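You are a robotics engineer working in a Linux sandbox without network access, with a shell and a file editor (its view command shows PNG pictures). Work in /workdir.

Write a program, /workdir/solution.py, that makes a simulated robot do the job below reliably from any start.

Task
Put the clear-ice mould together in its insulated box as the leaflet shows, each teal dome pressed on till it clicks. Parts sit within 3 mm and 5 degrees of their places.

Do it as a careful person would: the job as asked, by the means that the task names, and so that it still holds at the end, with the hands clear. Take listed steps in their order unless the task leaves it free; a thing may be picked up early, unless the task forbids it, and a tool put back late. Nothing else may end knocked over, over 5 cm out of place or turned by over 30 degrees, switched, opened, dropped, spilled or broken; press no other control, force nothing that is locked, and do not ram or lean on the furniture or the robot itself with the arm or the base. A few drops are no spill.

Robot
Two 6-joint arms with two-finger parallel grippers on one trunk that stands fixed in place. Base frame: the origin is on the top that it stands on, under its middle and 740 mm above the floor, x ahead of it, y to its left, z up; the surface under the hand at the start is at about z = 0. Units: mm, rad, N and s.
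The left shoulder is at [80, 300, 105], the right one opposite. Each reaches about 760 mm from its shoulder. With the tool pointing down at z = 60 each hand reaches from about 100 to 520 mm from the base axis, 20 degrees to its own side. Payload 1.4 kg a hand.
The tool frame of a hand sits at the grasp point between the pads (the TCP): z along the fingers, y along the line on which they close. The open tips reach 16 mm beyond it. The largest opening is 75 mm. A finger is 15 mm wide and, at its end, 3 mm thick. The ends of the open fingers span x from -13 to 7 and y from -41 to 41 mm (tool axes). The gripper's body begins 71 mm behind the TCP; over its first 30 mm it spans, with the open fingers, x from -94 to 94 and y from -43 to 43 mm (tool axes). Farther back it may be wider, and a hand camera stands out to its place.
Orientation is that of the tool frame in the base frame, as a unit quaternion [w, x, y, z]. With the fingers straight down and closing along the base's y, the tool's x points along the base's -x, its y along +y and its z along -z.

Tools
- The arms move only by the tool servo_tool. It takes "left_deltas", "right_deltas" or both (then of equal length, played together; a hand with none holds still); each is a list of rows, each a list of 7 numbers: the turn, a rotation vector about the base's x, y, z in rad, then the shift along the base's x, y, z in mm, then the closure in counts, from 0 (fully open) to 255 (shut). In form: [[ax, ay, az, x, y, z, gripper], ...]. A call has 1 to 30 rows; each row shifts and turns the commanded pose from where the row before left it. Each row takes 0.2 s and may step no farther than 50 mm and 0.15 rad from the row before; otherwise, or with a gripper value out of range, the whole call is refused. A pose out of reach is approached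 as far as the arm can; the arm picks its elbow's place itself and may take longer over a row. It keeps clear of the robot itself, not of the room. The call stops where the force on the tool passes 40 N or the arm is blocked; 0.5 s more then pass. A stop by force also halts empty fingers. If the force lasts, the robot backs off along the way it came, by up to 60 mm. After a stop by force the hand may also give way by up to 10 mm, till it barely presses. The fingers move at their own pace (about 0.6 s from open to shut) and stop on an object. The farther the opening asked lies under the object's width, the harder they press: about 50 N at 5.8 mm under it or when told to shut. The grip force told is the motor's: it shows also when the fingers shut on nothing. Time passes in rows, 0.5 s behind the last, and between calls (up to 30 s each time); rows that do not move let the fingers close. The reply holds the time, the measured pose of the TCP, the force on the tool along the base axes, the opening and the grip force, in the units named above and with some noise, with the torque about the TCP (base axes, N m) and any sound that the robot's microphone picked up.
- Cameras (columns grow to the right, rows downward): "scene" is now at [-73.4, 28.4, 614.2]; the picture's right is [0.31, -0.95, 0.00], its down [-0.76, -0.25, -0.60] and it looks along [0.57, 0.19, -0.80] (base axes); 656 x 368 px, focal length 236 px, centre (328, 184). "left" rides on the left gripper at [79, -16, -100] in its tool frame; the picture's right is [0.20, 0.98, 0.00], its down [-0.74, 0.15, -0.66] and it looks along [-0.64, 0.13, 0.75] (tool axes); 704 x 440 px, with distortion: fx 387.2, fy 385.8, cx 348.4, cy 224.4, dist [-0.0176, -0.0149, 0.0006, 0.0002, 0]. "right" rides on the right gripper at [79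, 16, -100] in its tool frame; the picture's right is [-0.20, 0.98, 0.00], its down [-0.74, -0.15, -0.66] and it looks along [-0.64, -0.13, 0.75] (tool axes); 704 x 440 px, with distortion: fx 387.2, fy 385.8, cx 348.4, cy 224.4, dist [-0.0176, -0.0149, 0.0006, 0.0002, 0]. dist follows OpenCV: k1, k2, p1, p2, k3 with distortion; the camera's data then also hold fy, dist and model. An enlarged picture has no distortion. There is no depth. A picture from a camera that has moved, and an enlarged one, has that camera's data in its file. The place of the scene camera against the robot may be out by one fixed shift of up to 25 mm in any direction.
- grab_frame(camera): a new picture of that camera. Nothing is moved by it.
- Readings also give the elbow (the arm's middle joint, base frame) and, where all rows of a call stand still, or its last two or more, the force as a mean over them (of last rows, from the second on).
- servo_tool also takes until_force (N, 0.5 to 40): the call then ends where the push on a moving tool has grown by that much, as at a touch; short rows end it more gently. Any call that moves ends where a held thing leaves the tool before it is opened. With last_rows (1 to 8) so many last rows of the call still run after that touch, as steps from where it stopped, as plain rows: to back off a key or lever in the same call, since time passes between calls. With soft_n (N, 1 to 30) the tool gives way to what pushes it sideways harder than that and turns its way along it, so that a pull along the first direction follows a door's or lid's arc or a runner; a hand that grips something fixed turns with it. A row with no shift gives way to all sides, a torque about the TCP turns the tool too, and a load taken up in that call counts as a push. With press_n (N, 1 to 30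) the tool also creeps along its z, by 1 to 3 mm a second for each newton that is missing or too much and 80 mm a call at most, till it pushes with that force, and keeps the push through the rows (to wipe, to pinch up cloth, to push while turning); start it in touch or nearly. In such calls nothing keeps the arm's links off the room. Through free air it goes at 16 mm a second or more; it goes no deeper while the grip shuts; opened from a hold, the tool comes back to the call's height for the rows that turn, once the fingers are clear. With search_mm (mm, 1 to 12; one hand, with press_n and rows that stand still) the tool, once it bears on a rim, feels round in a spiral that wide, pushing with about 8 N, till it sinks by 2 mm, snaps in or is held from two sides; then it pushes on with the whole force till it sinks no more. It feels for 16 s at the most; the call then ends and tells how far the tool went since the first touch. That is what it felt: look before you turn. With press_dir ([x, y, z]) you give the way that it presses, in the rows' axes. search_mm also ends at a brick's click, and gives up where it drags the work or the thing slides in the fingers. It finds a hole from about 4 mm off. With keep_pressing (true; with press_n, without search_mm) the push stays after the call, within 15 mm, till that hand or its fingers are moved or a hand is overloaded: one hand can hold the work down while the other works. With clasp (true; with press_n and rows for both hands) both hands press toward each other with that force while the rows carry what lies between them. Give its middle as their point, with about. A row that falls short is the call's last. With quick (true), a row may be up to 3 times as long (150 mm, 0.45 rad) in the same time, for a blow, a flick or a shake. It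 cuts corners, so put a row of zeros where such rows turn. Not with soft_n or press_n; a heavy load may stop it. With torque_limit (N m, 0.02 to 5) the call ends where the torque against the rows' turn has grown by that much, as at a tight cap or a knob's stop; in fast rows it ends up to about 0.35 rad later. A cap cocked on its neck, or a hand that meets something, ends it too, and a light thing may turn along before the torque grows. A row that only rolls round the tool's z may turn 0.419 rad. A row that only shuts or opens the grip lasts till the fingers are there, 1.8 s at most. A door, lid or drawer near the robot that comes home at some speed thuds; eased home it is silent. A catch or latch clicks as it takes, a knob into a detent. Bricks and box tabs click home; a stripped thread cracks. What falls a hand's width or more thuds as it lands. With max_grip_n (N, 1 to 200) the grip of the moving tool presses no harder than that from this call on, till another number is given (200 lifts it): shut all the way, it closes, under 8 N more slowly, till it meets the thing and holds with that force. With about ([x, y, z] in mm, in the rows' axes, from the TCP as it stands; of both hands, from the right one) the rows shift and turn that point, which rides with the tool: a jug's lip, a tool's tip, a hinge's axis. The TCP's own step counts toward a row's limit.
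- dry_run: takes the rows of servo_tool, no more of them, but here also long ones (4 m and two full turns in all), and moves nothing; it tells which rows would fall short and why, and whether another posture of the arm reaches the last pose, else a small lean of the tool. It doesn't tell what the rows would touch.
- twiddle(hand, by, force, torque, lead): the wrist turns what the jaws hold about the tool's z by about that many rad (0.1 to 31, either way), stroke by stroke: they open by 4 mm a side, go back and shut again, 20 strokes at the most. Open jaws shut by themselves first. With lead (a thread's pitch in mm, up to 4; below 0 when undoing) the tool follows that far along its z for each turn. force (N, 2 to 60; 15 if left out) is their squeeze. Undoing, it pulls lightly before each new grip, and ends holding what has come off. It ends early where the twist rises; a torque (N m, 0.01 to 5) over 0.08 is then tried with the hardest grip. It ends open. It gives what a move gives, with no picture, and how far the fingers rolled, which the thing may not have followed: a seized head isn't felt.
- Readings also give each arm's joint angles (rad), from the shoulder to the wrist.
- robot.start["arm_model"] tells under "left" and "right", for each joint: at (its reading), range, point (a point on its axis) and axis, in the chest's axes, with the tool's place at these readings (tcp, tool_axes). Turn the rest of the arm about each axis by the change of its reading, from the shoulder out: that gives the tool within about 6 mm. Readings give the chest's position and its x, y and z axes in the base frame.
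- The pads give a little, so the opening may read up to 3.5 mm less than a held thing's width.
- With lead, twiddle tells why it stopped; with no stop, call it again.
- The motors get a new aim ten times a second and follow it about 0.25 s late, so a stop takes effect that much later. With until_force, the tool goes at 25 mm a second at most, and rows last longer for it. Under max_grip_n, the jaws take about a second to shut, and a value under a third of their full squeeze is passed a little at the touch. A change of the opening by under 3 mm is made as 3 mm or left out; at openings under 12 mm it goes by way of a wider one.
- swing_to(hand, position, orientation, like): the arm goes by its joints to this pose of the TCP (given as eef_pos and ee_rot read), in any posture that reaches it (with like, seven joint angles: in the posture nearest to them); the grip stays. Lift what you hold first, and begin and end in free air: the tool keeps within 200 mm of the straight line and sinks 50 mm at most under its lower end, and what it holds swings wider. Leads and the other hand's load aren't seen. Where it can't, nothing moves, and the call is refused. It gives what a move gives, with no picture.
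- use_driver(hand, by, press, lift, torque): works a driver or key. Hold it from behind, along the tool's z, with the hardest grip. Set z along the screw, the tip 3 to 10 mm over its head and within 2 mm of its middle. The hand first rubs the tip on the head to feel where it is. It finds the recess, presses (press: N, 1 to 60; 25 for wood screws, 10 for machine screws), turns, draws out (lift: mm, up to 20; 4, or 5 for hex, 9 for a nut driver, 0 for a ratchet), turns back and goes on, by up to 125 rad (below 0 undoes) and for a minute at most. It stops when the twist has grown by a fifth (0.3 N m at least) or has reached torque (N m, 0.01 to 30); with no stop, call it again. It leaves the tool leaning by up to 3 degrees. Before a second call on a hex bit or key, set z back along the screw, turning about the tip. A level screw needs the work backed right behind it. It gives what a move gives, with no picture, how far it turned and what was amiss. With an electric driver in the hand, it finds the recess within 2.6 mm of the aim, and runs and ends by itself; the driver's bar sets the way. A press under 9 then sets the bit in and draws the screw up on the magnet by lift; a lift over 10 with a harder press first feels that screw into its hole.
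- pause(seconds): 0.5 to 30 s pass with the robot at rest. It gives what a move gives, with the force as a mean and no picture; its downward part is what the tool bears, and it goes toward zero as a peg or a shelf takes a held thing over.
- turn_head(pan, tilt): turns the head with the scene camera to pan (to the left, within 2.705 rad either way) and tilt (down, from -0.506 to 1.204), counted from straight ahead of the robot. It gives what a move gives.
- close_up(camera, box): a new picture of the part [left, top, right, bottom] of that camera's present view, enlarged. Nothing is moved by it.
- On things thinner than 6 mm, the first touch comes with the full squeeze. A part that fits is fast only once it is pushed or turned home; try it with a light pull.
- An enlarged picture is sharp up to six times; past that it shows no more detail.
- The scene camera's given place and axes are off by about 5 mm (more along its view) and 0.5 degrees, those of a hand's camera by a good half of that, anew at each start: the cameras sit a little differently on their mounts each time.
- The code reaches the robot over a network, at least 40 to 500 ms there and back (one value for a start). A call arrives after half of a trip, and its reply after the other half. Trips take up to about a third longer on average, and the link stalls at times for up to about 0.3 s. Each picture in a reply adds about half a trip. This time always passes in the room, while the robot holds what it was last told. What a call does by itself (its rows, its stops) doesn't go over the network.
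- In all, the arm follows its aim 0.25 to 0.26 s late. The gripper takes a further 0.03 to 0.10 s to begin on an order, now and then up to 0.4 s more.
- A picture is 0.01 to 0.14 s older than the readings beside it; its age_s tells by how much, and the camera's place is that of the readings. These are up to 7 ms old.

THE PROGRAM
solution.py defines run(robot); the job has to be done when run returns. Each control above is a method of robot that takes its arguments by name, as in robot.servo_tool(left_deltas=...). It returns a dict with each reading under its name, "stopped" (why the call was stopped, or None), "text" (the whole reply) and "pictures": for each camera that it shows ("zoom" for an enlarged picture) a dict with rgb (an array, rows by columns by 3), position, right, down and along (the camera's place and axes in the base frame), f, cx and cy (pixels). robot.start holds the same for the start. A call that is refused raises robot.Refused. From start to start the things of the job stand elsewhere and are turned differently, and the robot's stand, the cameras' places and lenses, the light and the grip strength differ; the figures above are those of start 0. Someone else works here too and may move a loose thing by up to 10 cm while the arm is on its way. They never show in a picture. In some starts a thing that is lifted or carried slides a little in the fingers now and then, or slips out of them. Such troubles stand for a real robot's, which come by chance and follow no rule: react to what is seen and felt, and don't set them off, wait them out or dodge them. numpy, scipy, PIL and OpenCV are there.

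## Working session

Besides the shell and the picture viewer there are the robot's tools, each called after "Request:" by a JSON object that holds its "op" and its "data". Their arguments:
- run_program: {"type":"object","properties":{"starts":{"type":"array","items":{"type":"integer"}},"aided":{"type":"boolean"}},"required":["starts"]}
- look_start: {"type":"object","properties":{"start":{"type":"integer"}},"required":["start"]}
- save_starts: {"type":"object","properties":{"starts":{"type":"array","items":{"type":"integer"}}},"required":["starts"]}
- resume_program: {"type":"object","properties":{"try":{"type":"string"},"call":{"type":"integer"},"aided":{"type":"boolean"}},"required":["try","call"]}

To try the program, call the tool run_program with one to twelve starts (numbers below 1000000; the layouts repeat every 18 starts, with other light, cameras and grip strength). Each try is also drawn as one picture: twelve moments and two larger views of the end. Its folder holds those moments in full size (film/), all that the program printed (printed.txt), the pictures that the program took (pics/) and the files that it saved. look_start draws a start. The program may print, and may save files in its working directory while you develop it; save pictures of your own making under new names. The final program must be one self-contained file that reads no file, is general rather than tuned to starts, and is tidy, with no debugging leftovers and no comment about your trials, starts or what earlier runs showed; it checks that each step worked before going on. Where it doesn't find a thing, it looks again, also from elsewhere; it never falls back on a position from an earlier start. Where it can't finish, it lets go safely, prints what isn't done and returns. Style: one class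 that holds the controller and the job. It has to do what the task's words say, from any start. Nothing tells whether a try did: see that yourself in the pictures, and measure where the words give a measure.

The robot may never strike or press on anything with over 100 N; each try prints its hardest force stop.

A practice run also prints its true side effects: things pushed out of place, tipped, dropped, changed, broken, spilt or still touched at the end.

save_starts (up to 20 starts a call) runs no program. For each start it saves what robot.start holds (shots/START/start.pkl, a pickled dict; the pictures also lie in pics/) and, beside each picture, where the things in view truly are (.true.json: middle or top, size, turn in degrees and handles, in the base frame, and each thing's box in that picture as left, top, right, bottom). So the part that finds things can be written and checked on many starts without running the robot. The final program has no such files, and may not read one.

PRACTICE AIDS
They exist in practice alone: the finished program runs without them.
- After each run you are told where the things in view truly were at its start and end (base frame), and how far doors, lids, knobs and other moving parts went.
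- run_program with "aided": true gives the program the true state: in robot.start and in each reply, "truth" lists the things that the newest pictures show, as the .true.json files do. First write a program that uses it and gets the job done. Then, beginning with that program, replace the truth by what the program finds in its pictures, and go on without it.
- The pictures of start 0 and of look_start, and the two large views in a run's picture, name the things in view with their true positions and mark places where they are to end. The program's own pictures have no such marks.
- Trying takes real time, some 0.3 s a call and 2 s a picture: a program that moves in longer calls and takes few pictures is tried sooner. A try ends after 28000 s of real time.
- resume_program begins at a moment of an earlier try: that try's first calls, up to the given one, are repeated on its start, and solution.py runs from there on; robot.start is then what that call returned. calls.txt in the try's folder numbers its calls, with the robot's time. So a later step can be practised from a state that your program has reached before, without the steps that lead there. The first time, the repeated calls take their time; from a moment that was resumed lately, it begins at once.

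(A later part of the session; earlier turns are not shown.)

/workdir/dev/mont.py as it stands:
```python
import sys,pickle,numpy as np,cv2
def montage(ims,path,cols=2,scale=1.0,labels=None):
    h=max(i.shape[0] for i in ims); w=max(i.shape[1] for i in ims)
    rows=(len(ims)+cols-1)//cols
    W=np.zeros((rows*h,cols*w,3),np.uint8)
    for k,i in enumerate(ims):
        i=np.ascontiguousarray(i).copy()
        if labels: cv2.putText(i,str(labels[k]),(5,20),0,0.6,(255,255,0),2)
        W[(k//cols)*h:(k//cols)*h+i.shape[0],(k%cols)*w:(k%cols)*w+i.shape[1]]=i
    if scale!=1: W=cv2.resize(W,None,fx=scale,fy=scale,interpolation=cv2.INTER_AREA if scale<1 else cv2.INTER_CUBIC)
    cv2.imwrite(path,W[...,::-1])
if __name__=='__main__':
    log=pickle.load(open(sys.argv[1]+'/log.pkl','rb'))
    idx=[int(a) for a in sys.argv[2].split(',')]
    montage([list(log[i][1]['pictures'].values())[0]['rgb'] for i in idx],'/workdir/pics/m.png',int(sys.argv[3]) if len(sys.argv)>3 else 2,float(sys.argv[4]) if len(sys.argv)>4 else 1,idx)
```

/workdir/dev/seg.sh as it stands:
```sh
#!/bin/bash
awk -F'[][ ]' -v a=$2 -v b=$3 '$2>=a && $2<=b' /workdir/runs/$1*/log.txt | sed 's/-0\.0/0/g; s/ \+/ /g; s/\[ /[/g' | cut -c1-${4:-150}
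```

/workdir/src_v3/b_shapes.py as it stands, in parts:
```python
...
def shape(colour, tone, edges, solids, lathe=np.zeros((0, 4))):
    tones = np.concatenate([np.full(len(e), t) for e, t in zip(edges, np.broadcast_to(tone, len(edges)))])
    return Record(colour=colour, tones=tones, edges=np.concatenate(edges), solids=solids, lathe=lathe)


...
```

```bash
cd /workdir; dev/seg.sh 018_start9 383 556 150 | grep -v "trial" | awk '!/move/ || /push/' | grep -n "" | sed -n '1,200p' | grep -E "PLAN|vent|LOWER|SEATED|INSPECT|!!|dome" | cut -c1-170 | tail -75
```

```text
12:[396 663] o122 left dome held OK 0.71/0.70 76 of 123 u2 0.7 d [-0.2 0.4 -0.1] [0.1 -0.7 1.1] (390.3 234.2 117.0|0 0.2 30.3)
16:[403 672] o123 left dome held OK 0.73/0.73 80 of 123 u2 0.2 d [-0.2 -0. -0. ] [0. -0. 0.] (403.0 231.1 101.5|-1.2 -1.5 30.4)
20:[410 679] o124 left dome held OK 0.72/0.74 79 of 123 u2 0.0 d [-0.1 -0. -0. ] [0. -0. -0.] (403.1 230.2 102.0|-1.4 -1.3 30.3)
24:[412 682] o125 left dome held OK 0.69/0.71 74 of 123 u2 0.0 d [-0. 0. -0.] [0. -0. -0.] (403.0 230.1 102.1|-1.4 -1.4 30.3)
28:[419 690] o126 left dome held OK 0.74/0.74 81 of 123 u2 0.0 d [-0. 0. -0.] [0. -0. -0.] (401.5 230.2 102.0|-1.2 -1.0 30.3)
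29:[424 697] LOWER True
34:[428 701] !! servo_tool None heard: snap
40:[434 713] PLAN vent left tilt 21 grip [0. 0. 19.] cost 0.5 (230.4 -146.8 0|0.0 0.0 0.0) -> (402.7 73.4 113.1|-0.1 0.0 90.0)
44:[435 713] o127 scene dome OK 0.88 85 of 105 u2 0.4 d [0.6 0.4 0. ] [0.2 -0.9 -1.3] (406.4 73.1 86.0|-0.3 -0.1 90.2)
45:[438 725] o128 left vent OK 0.97 79 of 81 u2 0.1 d [0. 0. -0.] [-0.5 -0.4 -0.2] (230.0 -147.2 -0.1|0 0.0 0)
46:[440 728] o129 left vent OK 0.92 78 of 87 u2 0.1 d [0. 0. -0.] [-0.5 -0.2 -0.2] (229.5 -147.5 -0.1|0.0 0.0 0.0)
52:[446 740] o130 left dome OK 0.92 96 of 112 u2 4.4 d [0.1 0.1 0. ] [-0.5 2.1 2. ] (404.4 72.8 88.0|-0.2 0.0 90.2)
53:[446 740] o130 left vent held OK 0.76 36 of 56 u2 1.2 d [0.5 0.1 -0. ] [0. -0.3 2.4] (402.1 76.5 149.6|-1.7 0.4 66.1)
57:[453 748] o131 left dome OK 0.91 107 of 125 u2 0.8 d [0. 0. -0.] [0. 0. 0.2] (404.3 72.8 88.0|-0.2 0.1 90.2)
58:[453 748] o131 left vent held OK 0.85 43 of 57 u2 0.1 d [-0.1 -0. 0. ] [0. 0.1 0.1] (404.2 73.6 131.6|0.7 0.4 66.4)
62:[460 754] o132 left dome OK 0.89 103 of 124 u2 0.3 d [0. 0. 0.] [0. -0. 0.1] (404.3 72.8 88.1|-0.2 0.1 90.2)
63:[460 754] o132 left vent held OK 0.82 43 of 57 u2 0.0 d [-0. 0. -0.] [0. 0.1 0. ] (402.5 73.9 131.9|1.0 0.5 66.3)
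67:[463 757] o133 left dome OK 0.90 108 of 128 u2 0.2 d [-0. 0. 0.] [-0. -0.1 -0. ] (404.3 72.7 88.1|-0.2 0.1 90.2)
68:[463 757] o133 left vent held OK 0.85 43 of 57 u2 0.1 d [-0. -0. 0.] [0. 0.1 0.1] (403.3 73.3 132.1|0.8 0.6 66.3)
72:[466 759] o134 left dome OK 0.89 108 of 130 u2 2.5 d [0. 0. -0.] [0.1 -0.1 0.1] (404.3 72.7 88.1|-0.2 0.1 90.2)
73:[466 759] o134 left vent held OK 0.84 43 of 57 u2 0.1 d [-0. 0. -0.] [0. -0.1 -0. ] (403.3 73.1 129.4|1.2 0.7 66.3)
74:[467 762] LOWER True
81:[472 767] o135 left dome OK 0.95 38 of 42 u2 2.0 d [0.1 -0.1 0. ] [-0.8 -1.3 -0.2] (404.1 72.6 87.9|-0.1 -0.1 90.2)
82:[472 767] o135 left vent OK 0.96 69 of 71 u2 0.2 d [-0.2 0.2 0. ] [0. -0.1 -0.2] (404.1 72.6 112.8|-0.3 0.2 90.2)
86:[474 773] o136 scene dome OK 0.94 75 of 83 u2 0.6 d [-0.2 0. 0. ] [0.1 -0.1 0. ] (404.2 72.6 87.8|-0.3 0 90.2)
87:[474 773] o136 scene vent OK 0.98 68 of 69 u2 0.1 d [-0.1 0.2 0. ] [-0. -0. -0.1] (404.1 72.6 112.8|-0.4 0.3 90.2)
88:[474 773] SEATED True (0 0 -0.1|0.5)
89:[474 773] PLAN vent right tilt 45 grip [0. 0. 19.] cost 3.1 (29.7 -82.6 0|0 0 0.0) -> (402.5 151.4 112.9|-0.1 0.0 90.0)
93:[475 773] o137 scene dome OK 0.91 101 of 120 u2 0.2 d [-0.1 -0.1 0. ] [-0. -0.2 -0.1] (403.8 151.1 87.9|-0.1 -0.1 90.2)
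94:[477 783] o138 right vent OK 0.71/0.72 60 of 89 u2 5.0 d [-0.3 0.1 0. ] [0.3 0.7 -6.2] (28.2 -81.7 -0.2|0.0 0 0)
95:[479 786] o139 right vent OK 0.67/0.67 61 of 94 u2 0.3 d [0.1 0.1 0. ] [0.4 -0. -0.5] (28.3 -81.9 -0.2|0.0 0.0 0)
101:[489 806] o140 right dome OK 0.92 85 of 99 u2 2.7 d [0. 0.1 -0.1] [0.1 0.5 0.5] (403.5 151.2 88.3|-0.1 -0.1 90.2)
102:[489 806] o140 right vent held OK 0.52/0.52 36 of 64 u2 0.5 d [1.4 -0.8 -0. ] [0.2 0.1 0.4] (398.4 144.2 150.8|2.9 -2.1 -5.9)
106:[493 811] o141 right dome OK 0.88 97 of 112 u2 0.6 d [-0. -0. 0.] [0.2 -0.1 -0.1] (403.5 151.2 88.3|-0.1 -0.1 90.2)
107:[493 811] o141 right vent held FAIL 0.51/0.55 36 of 64 u2 0.0 d [-0. -0. -0.] [0.1 0.1 -0. ] 
111:[495 813] o142 right dome OK 0.84 94 of 114 u2 6.1 d [0. -0. 0.] [0.3 -0. 0.2] (403.5 151.2 88.4|-0.1 -0.1 90.2)
112:[495 813] o142 right vent held FAIL 0.51/0.52 36 of 64 u2 0.0 d [0. -0. -0.] [0.1 0.1 -0. ] 
113:[496 816] LOWER True
120:[501 821] o143 right dome OK 0.85 28 of 38 u2 2.5 d [0.2 0. -0. ] [0.1 -1.5 0.3] (403.9 151.5 88.1|0.1 0 89.9)
121:[501 821] o143 right vent OK 0.78 48 of 72 u2 1.3 d [0.4 -0.8 0. ] [-0.1 -0.7 -0.4] (404.5 151.2 113.0|0.5 -0.8 89.9)
125:[503 828] o144 scene dome OK 0.90 70 of 82 u2 0.6 d [-0.2 -0.1 0. ] [-0. 0. -0.1] (403.8 151.2 88.2|-0.1 -0.2 90.2)
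126:[503 828] o144 scene vent OK 0.65/0.71 39 of 69 u2 0.6 d [-0.4 -0.1 -0. ] [-0.1 0. -0. ] (404.1 150.8 113.2|0.2 -0.8 90.2)
127:[503 828] SEATED True (-0.4 -0.4 0|0.8)
128:[503 828] PLAN vent left tilt 42 grip [0. 0. 19.] cost 3.6 (134.9 -223.4 0|0 0 0) -> (402.2 229.4 113.0|-0.1 0.0 90.1)
132:[504 828] o145 scene dome OK 0.92 97 of 114 u2 0.2 d [0. -0.1 0. ] [0.1 -0. -0. ] (402.7 230.1 87.8|-0.1 0.1 90.2)
133:[507 839] o146 left vent OK 1.00 90 of 90 u2 0.2 d [-0. -0. 0.] [0.7 -0.7 0.3] (135.4 -223.9 0|0 0 0)
134:[509 841] o147 left vent OK 0.87 81 of 91 u2 0.6 d [-0. -0. -0.] [-1.8 -0.3 0.5] (133.8 -224.1 0.1|0.0 0 0)
135:[512 845] !! servo_tool None left hand out of reach, approached as far as the arm can: row 3 (row 3: the arm would meet the robot's body; short by 4.0
136:[513 846] !! servo_tool None left hand out of reach, approached as far as the arm can: row 1 (row 1: the arm would meet the robot's body; short by 17.
137:[514 846] !! servo_tool None left hand out of reach, approached as far as the arm can: row 1 (row 1: the arm would meet the robot's body; short by 18.
138:[515 847] !! servo_tool None left hand out of reach, approached as far as the arm can: row 1 (row 1: the arm would meet the robot's body; short by 15.
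139:[516 848] !! servo_tool None left hand out of reach, approached as far as the arm can: row 1 (row 1: the arm would meet the robot's body; short by 15.
143:[523 860] PLAN vent left tilt 42 grip [-0. 0. 19.] cost 5.6 (134.7 -223.4 0|0 0 0.0) -> (402.7 230.1 112.9|-0.1 0.0 90.1)
147:[524 860] o149 scene dome OK 0.92 96 of 113 u2 0.2 d [0. -0.1 0. ] [0.1 -0. -0.1] (402.7 230.1 87.8|-0.1 0.0 90.2)
148:[527 876] o150 left vent OK 0.81 47 of 61 u2 0.2 d [-0. 0. 0.] [1.2 -0.2 0.3] (135.8 -223.6 0|0 0.0 0)
149:[529 879] o151 left vent OK 0.74/0.74 43 of 61 u2 0.2 d [-0. 0. -0.] [-1.1 0.3 0.2] (134.7 -223.2 0.0|0 0.0 0)
155:[540 898] o152 left dome OK 0.93 41 of 49 u2 1.6 d [0.1 -0. 0. ] [-0.2 0.4 0.2] (402.3 229.9 88.1|0.0 0.0 90.2)
156:[540 898] o152 left vent held OK 0.77 34 of 47 u2 0.4 d [-0.8 1.1 0. ] [-0.6 -0.3 0.3] (397.1 239.1 142.3|-2.1 -1.1 66.1)
160:[545 904] o153 left dome OK 0.99 40 of 41 u2 0.9 d [0. -0.1 0. ] [0. 0.1 -0.1] (402.2 229.9 88.1|0.1 -0.1 90.2)
161:[545 904] o153 left vent held OK 0.85 35 of 45 u2 0.0 d [-0.1 0.1 0. ] [-0.1 -0. -0. ] (401.5 229.5 129.1|-2.8 -0.1 66.4)
162:[546 906] LOWER True
169:[551 912] o154 left dome OK 0.97 59 of 64 u2 1.3 d [0.1 0.1 -0. ] [0.5 -0. -0.6] (402.1 229.9 87.3|0 0.0 90.2)
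170:[551 912] o154 left vent OK 0.80 46 of 61 u2 0.2 d [0.2 0.2 -0. ] [0.2 -0.2 -0. ] (402.3 230.1 112.4|0.2 0.3 90.2)
174:[553 916] o155 scene dome OK 0.93 76 of 86 u2 1.3 d [-0.1 -0.1 0. ] [0.2 -0. 0.3] (402.4 230.3 88.0|-0.1 0.0 90.2)
175:[553 916] o155 scene vent OK 0.91 67 of 72 u2 0.7 d [-0.1 0.1 0. ] [0.1 -0.1 0.3] (402.6 230.5 113.3|-0.1 0.3 90.2)
176:[553 916] SEATED True (0.2 -0.3 0.2|0.3)
180:[554 916] o156 scene dome OK 0.93 66 of 76 u2 0.8 d [-0.1 -0.1 -0. ] [0.3 -0.1 -0.1] (402.7 230.4 87.8|-0.2 0.0 90.2)
181:[554 916] o156 scene vent OK 0.92 68 of 72 u2 0.6 d [0.2 0.5 -0. ] [0.2 -0.4 0.1] (402.9 230.6 113.0|0.0 0.5 90.2)
182:[554 916] INSPECT True (0.2 -0.3 0.1|0.5)
186:[555 916] o157 scene dome OK 0.95 61 of 68 u2 0.9 d [-0.2 -0.2 0. ] [-0.2 -0.4 -0. ] (404.0 72.7 88.0|-0.2 -0.1 90.2)
187:[555 916] o157 scene vent OK 1.00 70 of 70 u2 0.1 d [-0.2 0.4 0. ] [-0. -0. -0.1] (403.9 72.6 113.0|-0.5 0.3 90.2)
188:[555 916] INSPECT True (0 0.0 0|0.5)
192:[556 916] o158 scene dome OK 0.89 68 of 81 u2 0.4 d [-0.2 -0.2 0. ] [-0. -0.2 -0.1] (403.9 151.2 87.9|-0.2 -0.2 90.2)
193:[556 916] o158 scene vent OK 0.71/0.73 42 of 70 u2 0.8 d [0.2 -0.8 0. ] [-0.3 -0.4 0. ] (404.1 150.8 113.0|0.0 -1.0 90.2)
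194:[556 916] INSPECT True (-0.3 -0.3 0.0|1.0)
```

```bash
cd /workdir/dev; cat ov.py; python3 - <<'E'
from lib import *
d='/workdir/runs/018_start9/'
ims=[]
for k,box in ((139,(250,130,470,330)),(142,(250,130,470,330)),(143,(250,80,470,280)),(158,None)):
  for p in 'po':
    im=cv2.imread(d+'%s%03d.%s'%(p,k,'png' if p=='p' else 'jpg'))
    if box: im=im[box[1]:box[3],box[0]:box[2]]
    else: h,w=im.shape[:2]; im=im[:,w//2-h*11//20:w//2+h*11//20]
    ims.append(cv2.resize(im,(374,340),interpolation=cv2.INTER_CUBIC))
cv2.imwrite('/workdir/pics/m.png',np.vstack([np.hstack(ims[0::2]),np.hstack(ims[1::2])]))
E
```

```text
import sys,glob,cv2,os
from mont import montage
d=glob.glob('/workdir/runs/%s*'%sys.argv[1])[0]; idx=sys.argv[2].split(',')
ims=[cv2.imread(d+('/p%03d.png'%int(i[1:]) if i[0]=='p' else '/o%03d.jpg'%int(i)))[...,::-1] for i in idx]
if os.path.exists('/workdir/pics/m.png'): os.remove('/workdir/pics/m.png')
montage(ims,'/workdir/pics/m.png',int(sys.argv[3]) if len(sys.argv)>3 else 2,float(sys.argv[4]) if len(sys.argv)>4 else 1,idx)
```

View /workdir/pics/m.png

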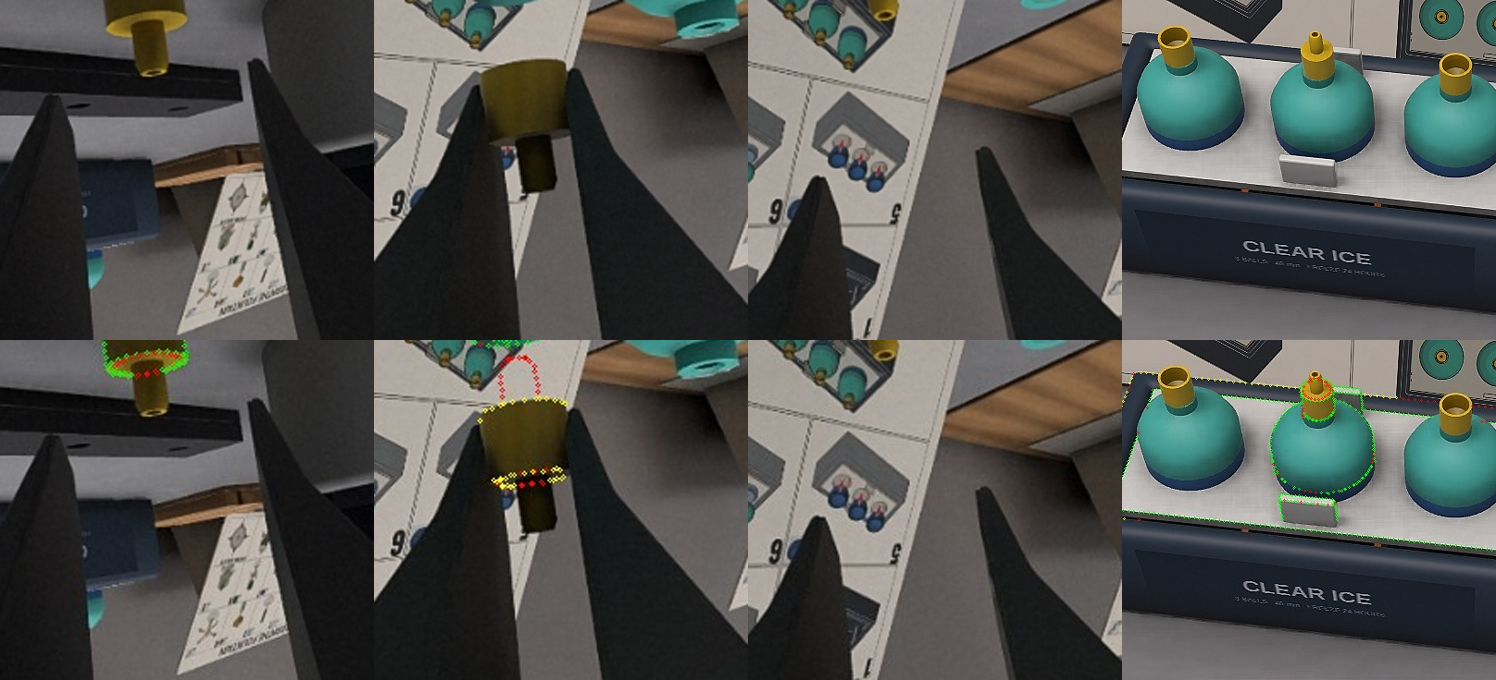

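```bash
cd /workdir; dev/seg.sh 018_start7 20 47 120 | grep -E "vent|FOUND" | awk '{k=$3} k!=p||/FOUND/{print} {p=k}' | tail -12; dev/seg.sh 018_start8 188 262 170 | grep -v "trial" | grep -vE "move . [0-9]{2}" | head -70
```

```text
[28 46] FOUND (535.7 -186.4 0|-0.1 0 0.0)
[29 46] FOUND (407.6 -133.1 0.0|-0.1 0 0.0)
[30 46] FOUND (284.0 -141.1 -0.1|-0.1 0 0.0)
[31 46] o021 scene vent trial 0.95 hits 71 of 78 (243.1 -230.3 0|0 0 0.0)
[31 46] FOUND (243.2 -230.3 0|0 0 0.0)
[32 46] o022 scene vent trial 0.58 hits 39 of 73 (129.9 -179.0 0|0 0.0 0)
[33 46] o023 scene vent trial 0.94 hits 59 of 67 (100.7 -43.2 0|0 0 0.0)
[33 46] FOUND (100.9 -43.2 0|0 0 0.0)
[34 46] o024 scene vent trial 0.22 hits 19 of 91 (421.1 691.8 0|0.0 0.0 -180.0)
[41 69] o028 scene vent trial 0.73 hits 46 of 73 (130.2 -178.9 0|0 0 0.0)
[41 69] FOUND (130.3 -179.0 0|0 0 0.0)
[45 84] FOUND (266.5 434.4 5.9|0.0 0.0 1.4)
[188 331] o066 scene box OK 0.82 278 of 341 u2 0.2 d [0. 0. -0.] [0.1 0.1 0. ] (459.1 102.0 0.7|-0.1 0.2 90.2)
[188 331] o066 scene long baffle OK 0.96 286 of 297 u2 0.8 d [-0.1 0. 0. ] [-0.1 -0.1 0. ] (490.5 101.4 16.8|-0.5 0.2 90.2)
[188 331] o066 scene long baffle OK 0.95 199 of 209 u2 0.4 d [-0.1 0. 0. ] [-0.1 -0.1 0.1] (428.2 101.3 16.6|-0.2 0.2 90.2)
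[188 331] o066 scene short baffle OK 0.95 93 of 98 u2 0.2 d [0.1 -0. -0. ] [-0.1 0. 0. ] (459.2 140.7 16.5|0.2 0.1 -179.8)
[188 331] SEATED True (-0.1 0.4 0.0|0.0)
[188 331] PLAN deck left tilt 15 grip [0. 43.5 17. ] cost 0.9 (260.8 69.3 0.1|0.0 0.1 -179.5) -> (459.1 102.2 72.7|-0.1 0.2 90.2)
[189 331] o067 scene box OK 0.81 275 of 341 u2 0.1 d [0. 0. -0.] [0. 0.1 0. ] (459.1 102.0 0.7|-0.1 0.2 90.2)
[189 331] o067 scene long baffle OK 0.92 272 of 296 u2 1.4 d [-0.4 0. 0. ] [0.1 -0.4 0.1] (490.5 102.3 16.7|-0.4 0.2 90.3)
[189 331] o067 scene long baffle OK 0.95 200 of 211 u2 1.1 d [-0.2 -0. 0. ] [-0.6 -0.1 0. ] (428.2 101.4 16.6|-0.2 0.2 90.3)
[191 338] o068 left deck FAIL 0.14/0.14 44 of 306 u2 3.5 d [0.1 0.1 -0. ] [-4.6 4.1 0.5] 
[192 340] move l 1 z 97.4 e [-1.2 -0.7 0.2] eq [-5 -1 0 1 3 6] F [-1 1 -1] gap 26.3 
[192 340] TAKE_HOLD False
[195 345] FOUND (192.1 106.7 0.1|0.0 0.0 -179.6)
[195 345] PLAN deck left tilt 6 grip [0. 43.5 17. ] cost 1.2 (192.1 106.7 0.1|0.0 0.0 -179.6) -> (459.1 102.3 72.6|-0.1 0.2 90.2)
[196 345] o070 scene box OK 0.81 275 of 341 u2 0.1 d [0. 0. -0.] [0. 0.1 0. ] (459.2 102.0 0.6|-0.1 0.2 90.2)
[196 345] o070 scene long baffle OK 0.91 271 of 297 u2 1.3 d [-0.4 0. 0. ] [-0. -0.4 0.1] (490.5 102.2 16.7|-0.4 0.2 90.3)
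[196 345] o070 scene long baffle OK 0.95 201 of 211 u2 1.1 d [-0.2 -0. 0. ] [-0.6 -0.1 0. ] (428.2 101.4 16.6|-0.2 0.2 90.3)
[198 358] o071 left deck OK 0.98 299 of 305 u2 1.7 d [0.2 -0.2 -0.1] [2.1 1.1 0.9] (190.6 106.3 0.2|0.0 0 -179.8)
[199 362] move l 6 z 56.7 e [0.4 -0.3 0.5] eq [0 0 -2 1 1 2] F [0 0 0] gap 26.3 
[200 362] o072 left deck OK 0.95 289 of 305 u2 1.0 d [0. -0.2 0.2] [-0.1 -0.5 -0. ] (191.0 106.8 0.2|0.1 -0.1 -179.6)
[201 364] move l 4 z 27.5 e [0.2 -1. -0.6] eq [-2 2 0 -5 0 -2] F [0 -2 1] gap 26.3 
[202 365] move l 1 z 27.6 e [-1.1 0.9 0.1] eq [-2 -2 1 4 1 -1] F [-1 -1 0] gap 26.3 
[203 367] move l 1 z 27.5 e [1. -1.5 0. ] eq [-1 0 0 -8 2 -3] F [0 0 0] gap 26.3 
[204 368] move l 1 z 27.7 e [0. -0.7 0.1] eq [0 0 0 -2 -2 6] F [0 0 -1] gap 26.3 
[205 369] move l 1 z 27.5 e [-0.1 0.6 -0.2] eq [1 0 1 2 -1 1] F [0 0 1] gap 26.3 
[206 372] grip 0 gap 4.4 dz 0.1
[206 372] TAKE_HOLD True
[207 374] move l 4 (190.0 108.0 16.7|-0.7 -0.4 -179.4) e [-0.3 0.2 -1.9] eq [0 7 1 -1 0 0] F [-1 0 -3] gap 4.4 
[208 375] move l 4 (185.6 105.5 70.9|-0.1 -0.1 -179.5) e [-1.6 -1.9 0.6] eq [-8 -1 -2 -1 -1 6] F [1 1 -2] gap 4.4 
[210 381] o073 scene box OK 0.82 130 of 158 u2 0.5 d [0. -0. -0.] [-0.1 0.1 0.1] (459.2 102.0 0.6|-0.1 0.2 90.2)
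[210 381] o073 scene deck held OK 0.94 216 of 230 u2 0.4 d [-0.2 -0.2 -0. ] [-1.1 0.1 1.1] (457.3 101.4 111.6|-5.0 2.2 90.1)
[211 381] o074 left box FAIL 0.00 0 of 0 
[211 381] o074 left long baffle FAIL 0.00 0 of 0 
[211 381] o074 left long baffle FAIL 0.00 0 of 0 
[211 381] o074 left deck held OK 0.79 171 of 216 u2 2.0 d [0.1 0.1 0.1] [0.7 -0. -0.8] (457.5 101.4 111.4|-5.0 2.2 90.0)
[212 384] move l 1 (459.8 100.3 92.1|-3.3 1.0 90.1) e [-1. 0. -2.5] eq [-1 5 2 3 0 -1] F [-1 0 -1] gap 4.4 
[213 385] move l 1 (460.6 99.7 92.5|-3.5 1.1 90.1) e [-0.4 -0.3 0.2] eq [0 0 0 1 -3 0] F [0 1 -1] gap 4.4 
[214 386] move l 1 (460.5 99.8 92.7|-3.6 1.0 90.0) e [-0.7 -0.4 0.1] eq [-2 0 0 2 -1 0] F [0 0 0] gap 4.4 
[215 387] move l 1 (460.4 99.9 92.6|-3.5 1.0 90.1) e [-0.6 -0.1 -0.2] eq [0 0 0 2 -3 -1] F [1 -1 -1] gap 4.4 
[216 389] move l 1 (461.6 99.0 93.0|-3.8 1.2 90.0) e [0.5 -0.9 0.1] eq [0 0 0 -3 -3 -1] F [1 -1 0] gap 4.4 
[217 390] move l 1 (461.3 100.1 92.9|-3.7 1.0 90.1) e [0.2 0.2 -0.1] eq [1 0 0 0 0 -1] F [2 -1 0] gap 4.4 
[218 390] o075 scene box OK 0.73/0.71 94 of 129 u2 0.4 d [0. -0. -0.] [-0. 0.1 0.1] (459.2 102.0 0.6|-0.1 0.2 90.2)
[218 390] o075 scene deck held OK 0.93 214 of 231 u2 0.5 d [0. 0. 0.] [-0.1 0.1 -0.2] (461.3 100.0 92.7|-3.7 1.0 90.1)
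[219 390] o076 left box OK 1.00 33 of 33 u2 5.2 d [0.1 0. -0. ] [0. 0.9 0.6] (459.1 102.0 0.7|-0.1 0.2 90.2)
[219 390] o076 left long baffle FAIL 0.00 0 of 0 
[219 390] o076 left long baffle FAIL 0.00 0 of 0 
[219 390] o076 left deck held OK 0.79 170 of 216 u2 0.5 d [0. 0. -0.] [0. -0.1 0. ] (461.9 100.1 92.1|-3.7 1.0 90.1)
[220 393] move l 1 (459.9 100.2 90.8|-3.3 0.9 90.1) e [-1.2 -0.4 -0.9] eq [-1 0 4 0 -3 1] F [1 0 0] gap 4.4 
[221 394] move l 1 (460.7 99.7 90.9|-3.5 0.9 90.1) e [-0.1 -0.2 -0.1] eq [-1 0 0 0 1 1] F [0 0 -1] gap 4.4 
[222 394] o077 left box OK 1.00 32 of 32 u2 0.5 d [0.1 -0. -0. ] [0.1 0.4 -0.2] (459.1 102.0 0.7|-0.1 0.2 90.2)
[222 394] o077 left long baffle FAIL 0.00 0 of 0 
[222 394] o077 left long baffle FAIL 0.00 0 of 0 
[222 394] o077 left deck held OK 0.79 170 of 216 u2 0.2 d [0. 0. -0.] [0. -0. 0.] (461.0 99.6 91.1|-3.6 1.0 90.1)
[223 397] move l 4 (460.3 100.0 78.6|-2.2 0.1 90.1) e [-0.3 0.1 0.2] eq [0 -3 3 -2 -1 0] F [-2 2 0] gap 4.4 
[224 399] move l 5 (458.7 103.5 79.5|-5.0 2.4 90.0) e [6. -4.1 -0.8] eq [1 8 -7 -23 -3 -1] F [2 -3 1] gap 4.4 
[225 401] move l 7 (457.5 104.1 74.1|-1.1 0.9 90.1) e [3.4 -2.8 0.4] eq [-1 -4 4 -22 -2 -1] F [-2 1 -1] gap 4.4 
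[225 401] LOWER True
[225 401] PUT True
[226 403] move l 1 z 100.9 e [0.5 -0.9 0.5] eq [-1 -1 -1 -3 0 2] F [-1 0 -2] gap 4.4 
[227 404] grip 16 gap 16.3 dz 0
[228 406] move l 4 z 126.7 e [0.3 0.8 1.9] eq [2 -1 -6 6 0 -2] F [-3 1 -1] gap 16.3 
[229 408] move l 5 z 174.9 e [13.2 -7.6 4.6] eq [1 -3 -10 -57 0 -1] F [-3 -1 -2] gap 16.3 
[229 408] LET_GO None
[230 408] o078 left box OK 0.90 84 of 93 u2 1.1 d [0. -0.1 0.1] [1.1 0.2 0. ] (459.0 102.1 0.7|-0.1 0.2 90.2)
[230 408] o078 left long baffle FAIL 0.00 0 of 0 
[230 408] o078 left long baffle FAIL 0.00 0 of 0 
[230 408] o078 left deck OK 0.92 267 of 291 u2 1.7 d [-0. 0.1 -0. ] [0.9 0.6 -0. ] (458.3 103.1 72.6|-0.1 0.2 90.2)
[232 416] o079 scene box OK 0.72/0.71 134 of 185 u2 0.2 d [0. 0. -0.] [-0.2 -0. 0. ] (459.1 102.0 0.7|-0.1 0.2 90.2)
[232 416] o079 scene long baffle FAIL 0.00 0 of 3 
[232 416] o079 scene long baffle FAIL 0.00 0 of 3 
```

```bash
cd /workdir; dev/seg.sh 018_start8 232 262 150 | grep -E "PLAN|cup|FOUND|TAKE|!!|move" | grep -v "trial" | head -34; echo; dev/seg.sh 018_start8 341 423 150 | grep -E "PLAN|dome|cup|FOUND|TAKE|!!|move|LOWER|PRESS|SEAT" | grep -v "trial" | awk '!/move . 1 / || /push/' | head -75
```

```text
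[232 416] PLAN cup right tilt 27 grip [0. 0. 25.5] cost 2.3 (526.3 -124.4 -0.1|0 0.0 0) -> (458.7 25.1 60.0|-0.1 0.2 90.2)
[234 425] move r 20 z 104.4 e [0.4 0.2 1.5] eq [-1 -4 3 -5 -1 -18] F [-3 -2 -1] gap 75.1 
[235 425] o081 right cup FAIL 0.19/0.22 26 of 160 u2 11.7 d [-0.4 1. 0. ] [-9.8 -10.4 -9.1] 
[236 428] move r 1 z 103.7 e [0.9 0.3 0.5] eq [1 1 -3 -2 -3 -1] F [-2 -1 -1] gap 75.1 
[236 428] TAKE_HOLD False
[237 433] move r 20 z 176.0 e [-0.4 0.4 -0.1] eq [4 -3 2 0 0 21] F [1 -1 2] gap 75.1 
[239 433] FOUND (526.4 -124.3 -0.1|0 0.0 0)
[239 433] PLAN cup right tilt 27 grip [-0. -0. 25.5] cost 3.9 (526.4 -124.3 -0.1|0 0.0 0) -> (458.8 25.1 60.0|-0.1 0.2 90.2)
[241 447] move r 20 z 104.5 e [0.7 -1.8 1.6] eq [-1 -5 4 -3 -7 1] F [-4 -1 -1] gap 75.1 
[242 447] o084 right cup FAIL 0.14/0.52 22 of 180 u2 7.2 d [-0.1 0.9 0. ] [-5.7 -8.2 -8.6] 
[243 449] move r 1 z 103.7 e [1.1 -0.2 0.6] eq [-1 0 -1 -3 -1 -1] F [-3 -1 -1] gap 75.1 
[243 449] TAKE_HOLD False
[244 454] move r 20 z 176.4 e [0.5 0.8 0.3] eq [3 -2 0 1 2 3] F [1 -1 1] gap 75.1 
[246 454] FOUND (526.4 -124.4 -0.1|0 0.0 0)
[246 454] PLAN cup right tilt 27 grip [0. 0. 25.5] cost 2.3 (417.7 -122.6 -0.2|0.0 0.1 0.0) -> (458.8 25.0 60.0|-0.1 0.2 90.2)
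[248 470] move r 25 z 100.9 e [0.1 -1.6 -2.1] eq [-4 -1 9 -7 2 1] F [-1 0 0] gap 75.1 
[249 470] o087 right cup FAIL 0.00/0.13 0 of 221 
[250 473] move r 1 z 105.4 e [0.1 -0.7 2.1] eq [0 -2 -6 7 -4 -2] F [-1 -1 -2] gap 75.1 
[250 473] TAKE_HOLD False
[251 479] move r 25 z 179.4 e [-3.2 0. 3.3] eq [1 -11 -5 6 -17 2] F [0 0 1] gap 75.1 
[253 479] FOUND (417.7 -122.6 -0.2|0.0 0.1 0.0)
[253 479] PLAN cup right tilt 30 grip [0. 0. 25.5] cost 5.6 (526.4 -124.4 -0.1|0 0.0 0) -> (458.7 25.0 60.1|-0.1 0.2 90.2)
[255 495] move r 23 z 105.4 e [5.4 -0.8 3.7] eq [-2 2 -12 -11 -5 3] F [-3 0 -1] gap 75.1 
[256 495] o090 right cup OK 0.56/0.56 61 of 124 u2 13.0 d [-0.8 0.7 0.1] [-1.1 -16.4 -13.1] (525.6 -128.9 -0.2|0 0.0 0)
[257 499] move r 8 z 57.2 e [-0.7 0.1 -4.7] eq [1 3 13 -11 -3 -9] F [1 1 1] gap 75.1 
[258 499] o091 right cup FAIL 0.32/0.35 70 of 218 u2 12.3 d [-0.3 0.7 0. ] [-9.8 0.2 -4.3] 
[259 501] move r 4 z 107.2 e [0.2 0.8 5.4] eq [1 -13 5 -7 1 1] F [-1 0 -1] gap 75.1 
[259 501] TAKE_HOLD False
[260 507] move r 23 z 165.3 e [0. 1.1 1. ] eq [6 -3 -2 4 -5 -3] F [1 0 1] gap 75.1 
[262 507] FOUND (525.8 -124.8 -0.1|0 0.0 0)
[262 507] PLAN cup left tilt 27 grip [0. 0. 25.5] cost 2.2 (417.1 -122.9 -0.2|0.0 0.1 0.0) -> (458.2 24.8 60.2|-0.1 0.2 90.1)

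[341 672] o114 scene cup OK 0.75/0.80 132 of 182 u2 2.1 d [0.2 0.1 -0. ] [0.3 0.4 0. ] (457.6 103.2 59.8|0.0 0.4 90.1)
[341 672] SEATED True (0.4 0.2 -0.1|0.2)
[341 672] PLAN dome right tilt 33 grip [0. 0. 11.] cost 5.7 (625.4 -151.8 -0.1|0 0.0 0) -> (457.8 24.9 88.2|-0.1 0.2 90.2)
[342 672] o115 scene cup OK 0.75 129 of 183 u2 2.1 d [0.6 0.1 0. ] [0.5 0.1 -0.2] (457.9 25.3 60.0|0.3 0.3 90.2)
[343 682] move r 23 z 80.7 e [0.9 1.6 -6. ] eq [3 -5 35 -34 -1 -1] F [-3 -1 -1] gap 75.1 
[344 682] o116 right dome OK 0.60/0.59 67 of 130 u2 9.7 d [-0.3 -1. 0. ] [-4. -7.9 7.7] (621.6 -154.8 0.1|0 0 0)
[345 685] move r 4 z 27.1 e [-2.6 -2. -22.2] eq [-2 35 6 2 0 1] F [2 1 2] gap 75.1 
[346 685] o117 right dome OK 0.57/0.59 66 of 132 u2 4.7 d [0. -0.3 0. ] [-6.1 -0.6 1.1] (615.8 -155.5 0.1|0 0 0)
[353 696] move r 4 z 21.6 e [0.1 -1.4 1.4] eq [-2 0 -5 7 0 3] F [-1 0 0] gap 75.1 
[356 701] TAKE_HOLD True
[357 702] move r 4 (615.4 -156.4 17.0|0 -0.1 0.2) e [-0.3 -1.3 0.3] eq [-1 -7 13 -8 -2 2] F [0 0 -2] gap 57.0 
[358 704] move r 4 (596.9 -163.0 64.6|-0.1 0.2 0.2) e [-0.3 0.2 -1.2] eq [1 0 5 -3 -4 -2] F [0 0 -1] gap 57.0 
[359 710] move r 23 (456.6 18.5 118.5|0.1 -1.0 53.9) e [-0.4 -0.1 -1.1] eq [-3 1 3 0 12 0] F [-2 -2 -2] gap 57.0 
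[360 710] o118 right cup FAIL 0.13/0.55 19 of 153 u2 0.2 d [0.1 0.1 -0. ] [-0.1 0.1 0.2] 
[360 710] o118 right dome held FAIL 0.51/0.50 62 of 124 u2 2.9 d [0.6 -2.4 -0.1] [-2.4 -1.2 -0.4] 
[361 717] move r 7 (452.3 26.5 93.6|-0.4 -0.3 54.1) e [-0.5 0.3 -4. ] eq [1 9 -3 5 -1 -1] F [4 2 2] gap 57.0 
[367 723] o119 right cup FAIL 0.46/0.53 37 of 99 u2 0.3 d [0.1 -0.1 0.1] [0.3 -0.2 -0.1] 
[367 723] o119 right dome held WIDE 0.49/0.68 85 of 124 u2 7.7 d [-0.7 -4.5 -0.6] [-2.6 -1.4 -0.4] (457.7 23.7 97.5|-1.7 -5.5 53.6)
[368 728] move r 5 (451.2 27.9 93.8|-0.5 -0.6 53.9) e [0.5 -1.3 -2.1] eq [-2 -5 17 -10 -2 -1] F [-3 -3 -1] gap 57.0 
[374 734] o120 right cup WIDE 0.00/0.88 37 of 40 u2 1.4 d [2.5 0.7 0. ] [1.1 0.9 0.7] (454.2 31.7 57.8|-3.0 1.4 89.3)
[374 734] o120 right dome held OK 0.67/0.70 84 of 123 u2 1.1 d [-0.3 -0.2 -0.1] [0. 0. -0.] (450.3 28.3 90.0|-0.4 -0.9 53.8)
[375 740] move r 3 (453.5 31.8 96.7|-0.5 -1.0 53.9) e [0.6 -1.1 -1.2] eq [-2 -3 10 -6 0 -1] F [-3 -3 -2] gap 57.0 
[381 747] o121 right cup FAIL 0.49/0.42 18 of 45 u2 1.4 d [0. 0.3 -0. ] [-0.2 0.4 -0.1] 
[381 747] o121 right dome held OK 0.67/0.67 87 of 124 u2 0.8 d [-0.2 -0.2 -0.1] [0.1 -0. -0. ] (453.1 32.1 98.6|0.0 -1.1 53.7)
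[382 752] move r 4 (485.3 58.1 135.8|-2.9 -12.3 54.5) e [21.7 17. 37.2] eq [-4 -109 136 -229 17 -4] F [-19 -14 1] gap 57.0 
[383 753] !! servo_tool stopped in row 2 (right hand): the arm was blocked; the commanded pose is now the measured one stopped in row 2 (right hand): 
[383 753] move r 12 (485.1 58.3 136.8|-0.4 -13.6 54.6) e [21.9 15.4 38.9] eq [-23 -134 189 -266 74 -7] F [-1 -1 2] gap 56.6 
[388 758] o122 right cup FAIL 0.45/0.62 29 of 107 u2 2.5 d [0.1 1.8 -0. ] [-0.6 0.1 -1.2] 
[388 758] o122 right dome held WIDE 0.27/0.69 84 of 123 u2 2.0 d [-4.2 10. 0.7] [-1. -0.6 1.5] (465.6 34.5 105.7|-2.8 6.3 51.5)
[389 763] move r 7 (461.1 40.6 114.6|-1.8 -2.2 53.6) e [1. 2.3 12.9] eq [9 -15 -17 -1 -24 -7] F [3 2 1] gap 56.6 
[395 772] move r 5 (462.2 36.3 102.9|-3.4 -0.1 52.5) e [0.7 -0.9 12.7] eq [0 -25 3 -7 -5 1] F [-1 0 1] gap 56.6 
[396 774] move r 4 (463.7 36.1 99.5|-3.6 0.1 52.3) e [0.8 -0.5 9.3] eq [0 -18 0 -4 -7 -1] F [-1 -1 0] gap 56.6 
[397 775] move r 3 (460.6 30.9 85.4|-3.7 2.4 51.9) e [-3.3 -4.7 -6. ] eq [1 -5 20 10 -14 0] F [-2 -2 2] gap 56.6 push 4
[397 775] LOWER True
[398 777] move r 1 (460.4 30.9 83.9|-3.6 2.7 51.8) e [-0.5 -0.1 6.3] eq [0 -12 -2 2 -1 -2] F [-1 -1 7] gap 56.6 push 6
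[399 778] move r 1 (460.1 31.3 83.3|-3.5 2.8 51.8) e [-0.7 0.3 5.7] eq [1 -10 -2 2 0 -4] F [1 -2 9] gap 56.6 push 8
[400 779] move r 1 (457.7 30.7 80.6|-3.1 3.1 51.8) e [-2.3 -0.1 2.5] eq [1 -12 12 -4 4 -6] F [3 -1 15] gap 56.6 push 10
[401 780] move r 1 (456.9 30.3 79.6|-3.0 3.4 51.8) e [-3.3 -0.6 1.4] eq [1 -10 11 2 4 -6] F [1 -2 11] gap 56.6 push 12
[402 782] move r 1 (456.9 30.6 79.1|-2.9 3.4 51.9) e [-3.3 -0.4 1. ] eq [1 -8 9 3 6 -4] F [0 -1 14] gap 56.6 push 14
[403 783] move r 1 (456.8 30.4 78.7|-2.8 3.6 51.8) e [-3.3 -0.5 0.5] eq [1 -7 7 5 6 -6] F [3 0 18] gap 56.6 push 16
[404 784] move r 1 (456.1 30.7 77.4|-2.7 3.7 51.9) e [-3.9 -0.2 -0.8] eq [2 -5 9 5 7 -6] F [1 -1 17] gap 56.6 push 18
[405 785] move r 1 (455.6 31.2 76.5|-2.4 4.0 52.0) e [-4.3 0.2 -1.7] eq [1 1 2 12 11 -6] F [1 -1 19] gap 56.6 push 20
[406 787] move r 1 (459.6 30.3 86.6|-3.5 2.7 51.6) e [3.6 -0.9 9.3] eq [-2 -14 -5 -7 -12 2] F [4 1 6] gap 56.6 push 4
[406 787] PRESS False
[409 792] move r 3 z 150.3 e [-0.3 2.3 14.7] eq [6 -24 -4 -11 -8 -8] F [0 0 -1] gap 66.6 
[410 794] move r 4 z 189.0 e [-1.2 2.5 11.2] eq [9 -14 -14 -4 -14 -11] F [-3 -2 -2] gap 66.6 
[411 794] o123 right cup FAIL 0.00 0 of 0 
[411 794] o123 right dome FAIL 0.00/0.48 0 of 94 
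[413 803] move r 26 z 177.2 e [-2.4 -0. -1.5] eq [-1 1 4 3 -12 -2] F [0 0 0] gap 66.6 
[414 803] o124 scene cup OK 0.67/0.74 34 of 42 u2 0.1 d [-0.1 0.1 -0. ] [0.2 0.2 -0. ] (457.7 24.9 59.9|-0.3 0.3 90.1)
[414 803] o124 scene dome FAIL 0.42/0.42 38 of 118 u2 0.2 d [-0. 0. 0.] [0. 0.1 -0.1] 
[415 810] move l 19 z 176.5 e [2.2 1. 2. ] eq [9 -1 -5 -2 -14 -14] F [-1 1 -1] gap 75.1 
[416 810] o125 left cup FAIL 0.60/0.60 29 of 41 u2 0.1 d [-0.1 -0. 0. ] [0.2 0.2 -0. ] 
[416 810] o125 left dome FAIL 0.39/0.41 39 of 117 u2 0.3 d [-0. -0. 0.] [0.4 0.5 -0. ] 
[417 816] move l 19 z 192.3 e [2.8 -0.3 0.5] eq [-9 1 -2 -3 -3 2] F [0 1 1] gap 75.1 
[418 822] move r 21 z 176.5 e [4.4 2.3 3.9] eq [-3 -2 -4 -20 1 -2] F [-2 -1 -1] gap 74.7 
[419 822] o126 right cup OK 0.69/0.68 21 of 27 u2 3.4 d [-0. 0.3 -0. ] [1.5 0.8 0.2] (454.2 25.4 59.5|-4.2 0.4 90.6)
[419 822] o126 right dome FAIL 0.40/0.47 36 of 114 u2 1.0 d [-0.2 0.2 -0. ] [0.4 0. -0.1] 
[419 822] SEATED False unseen
[420 829] move r 21 z 179.8 e [0.4 0.2 1.1] eq [6 -3 -2 0 -5 -3] F [0 0 2] gap 74.7 
[423 829] PLAN dome left tilt 21 grip [0. 0. 11.] cost 3.0 (317.1 -155.7 -0.2|0 0.0 0) -> (452.1 25.6 87.4|-0.1 0.2 90.0)
```

```bash
cd /workdir; dev/seg.sh 018_start8 0 17 170 | grep -v move; cd dev; python3 ov.py 018_start8 4,5,81,87,117,119 2 .9
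```

```text
[0 0] o001 left fingers held OK 0.57 66 of 115 u2 3.1 d [-0.2 -0.1 0. ] [2.8 0.3 -3.8] 
[0 0] o002 right fingers held OK 0.93 103 of 111 u2 5.4 d [-0.3 -0.1 0.1] [-2.4 1.1 4.7] 
[6 10] o003 scene box trial 0.84 hits 323 of 383 (458.4 89.2 0|0.0 0.0 90.2)
[6 10] o003 scene box trial 0.85 hits 324 of 383 (460.7 90.6 0|0.0 0.0 90.2)
[6 10] FOUND (460.7 90.6 0|0.0 0.0 90.2)
[8 22] o004 right fingers held OK 0.92 101 of 110 u2 0.3 d [-0. -0.1 0. ] [-0.1 -0. 0. ] 
[8 22] o004 right box WIDE 0.50/0.70 119 of 170 u2 12.3 d [-2.5 -6.7 -2. ] [61.6 -19.7 44.5] (467.2 112.1 0|0.0 0.0 88.5)
[10 27] o005 right fingers held OK 0.91 100 of 110 u2 0.1 d [-0. -0. 0.] [-0. -0. 0.] 
[10 27] o005 right box FAIL 0.48/0.56 134 of 281 u2 6.9 d [-0.7 -0.6 0.1] [5.9 -4. 5.4] 
[13 39] o006 left fingers held OK 0.83 95 of 114 u2 1.3 d [0. -0. -0.] [0.2 -0.2 -0.5] 
[13 39] o006 left box OK 0.87 241 of 276 u2 7.7 d [-0.6 2. 4.2] [-16.7 0.6 6.8] (461.7 107.3 0|0.0 0.0 90.2)
[15 44] o007 left fingers held OK 0.88 98 of 111 u2 1.1 d [0. 0. -0.] [0.2 -0.1 -0.3] 
[15 44] o007 left box OK 0.78 234 of 301 u2 1.8 d [0. 0.4 -0.2] [-4.1 1.9 0.4] (459.5 108.1 0|0.0 0.0 90.2)
```

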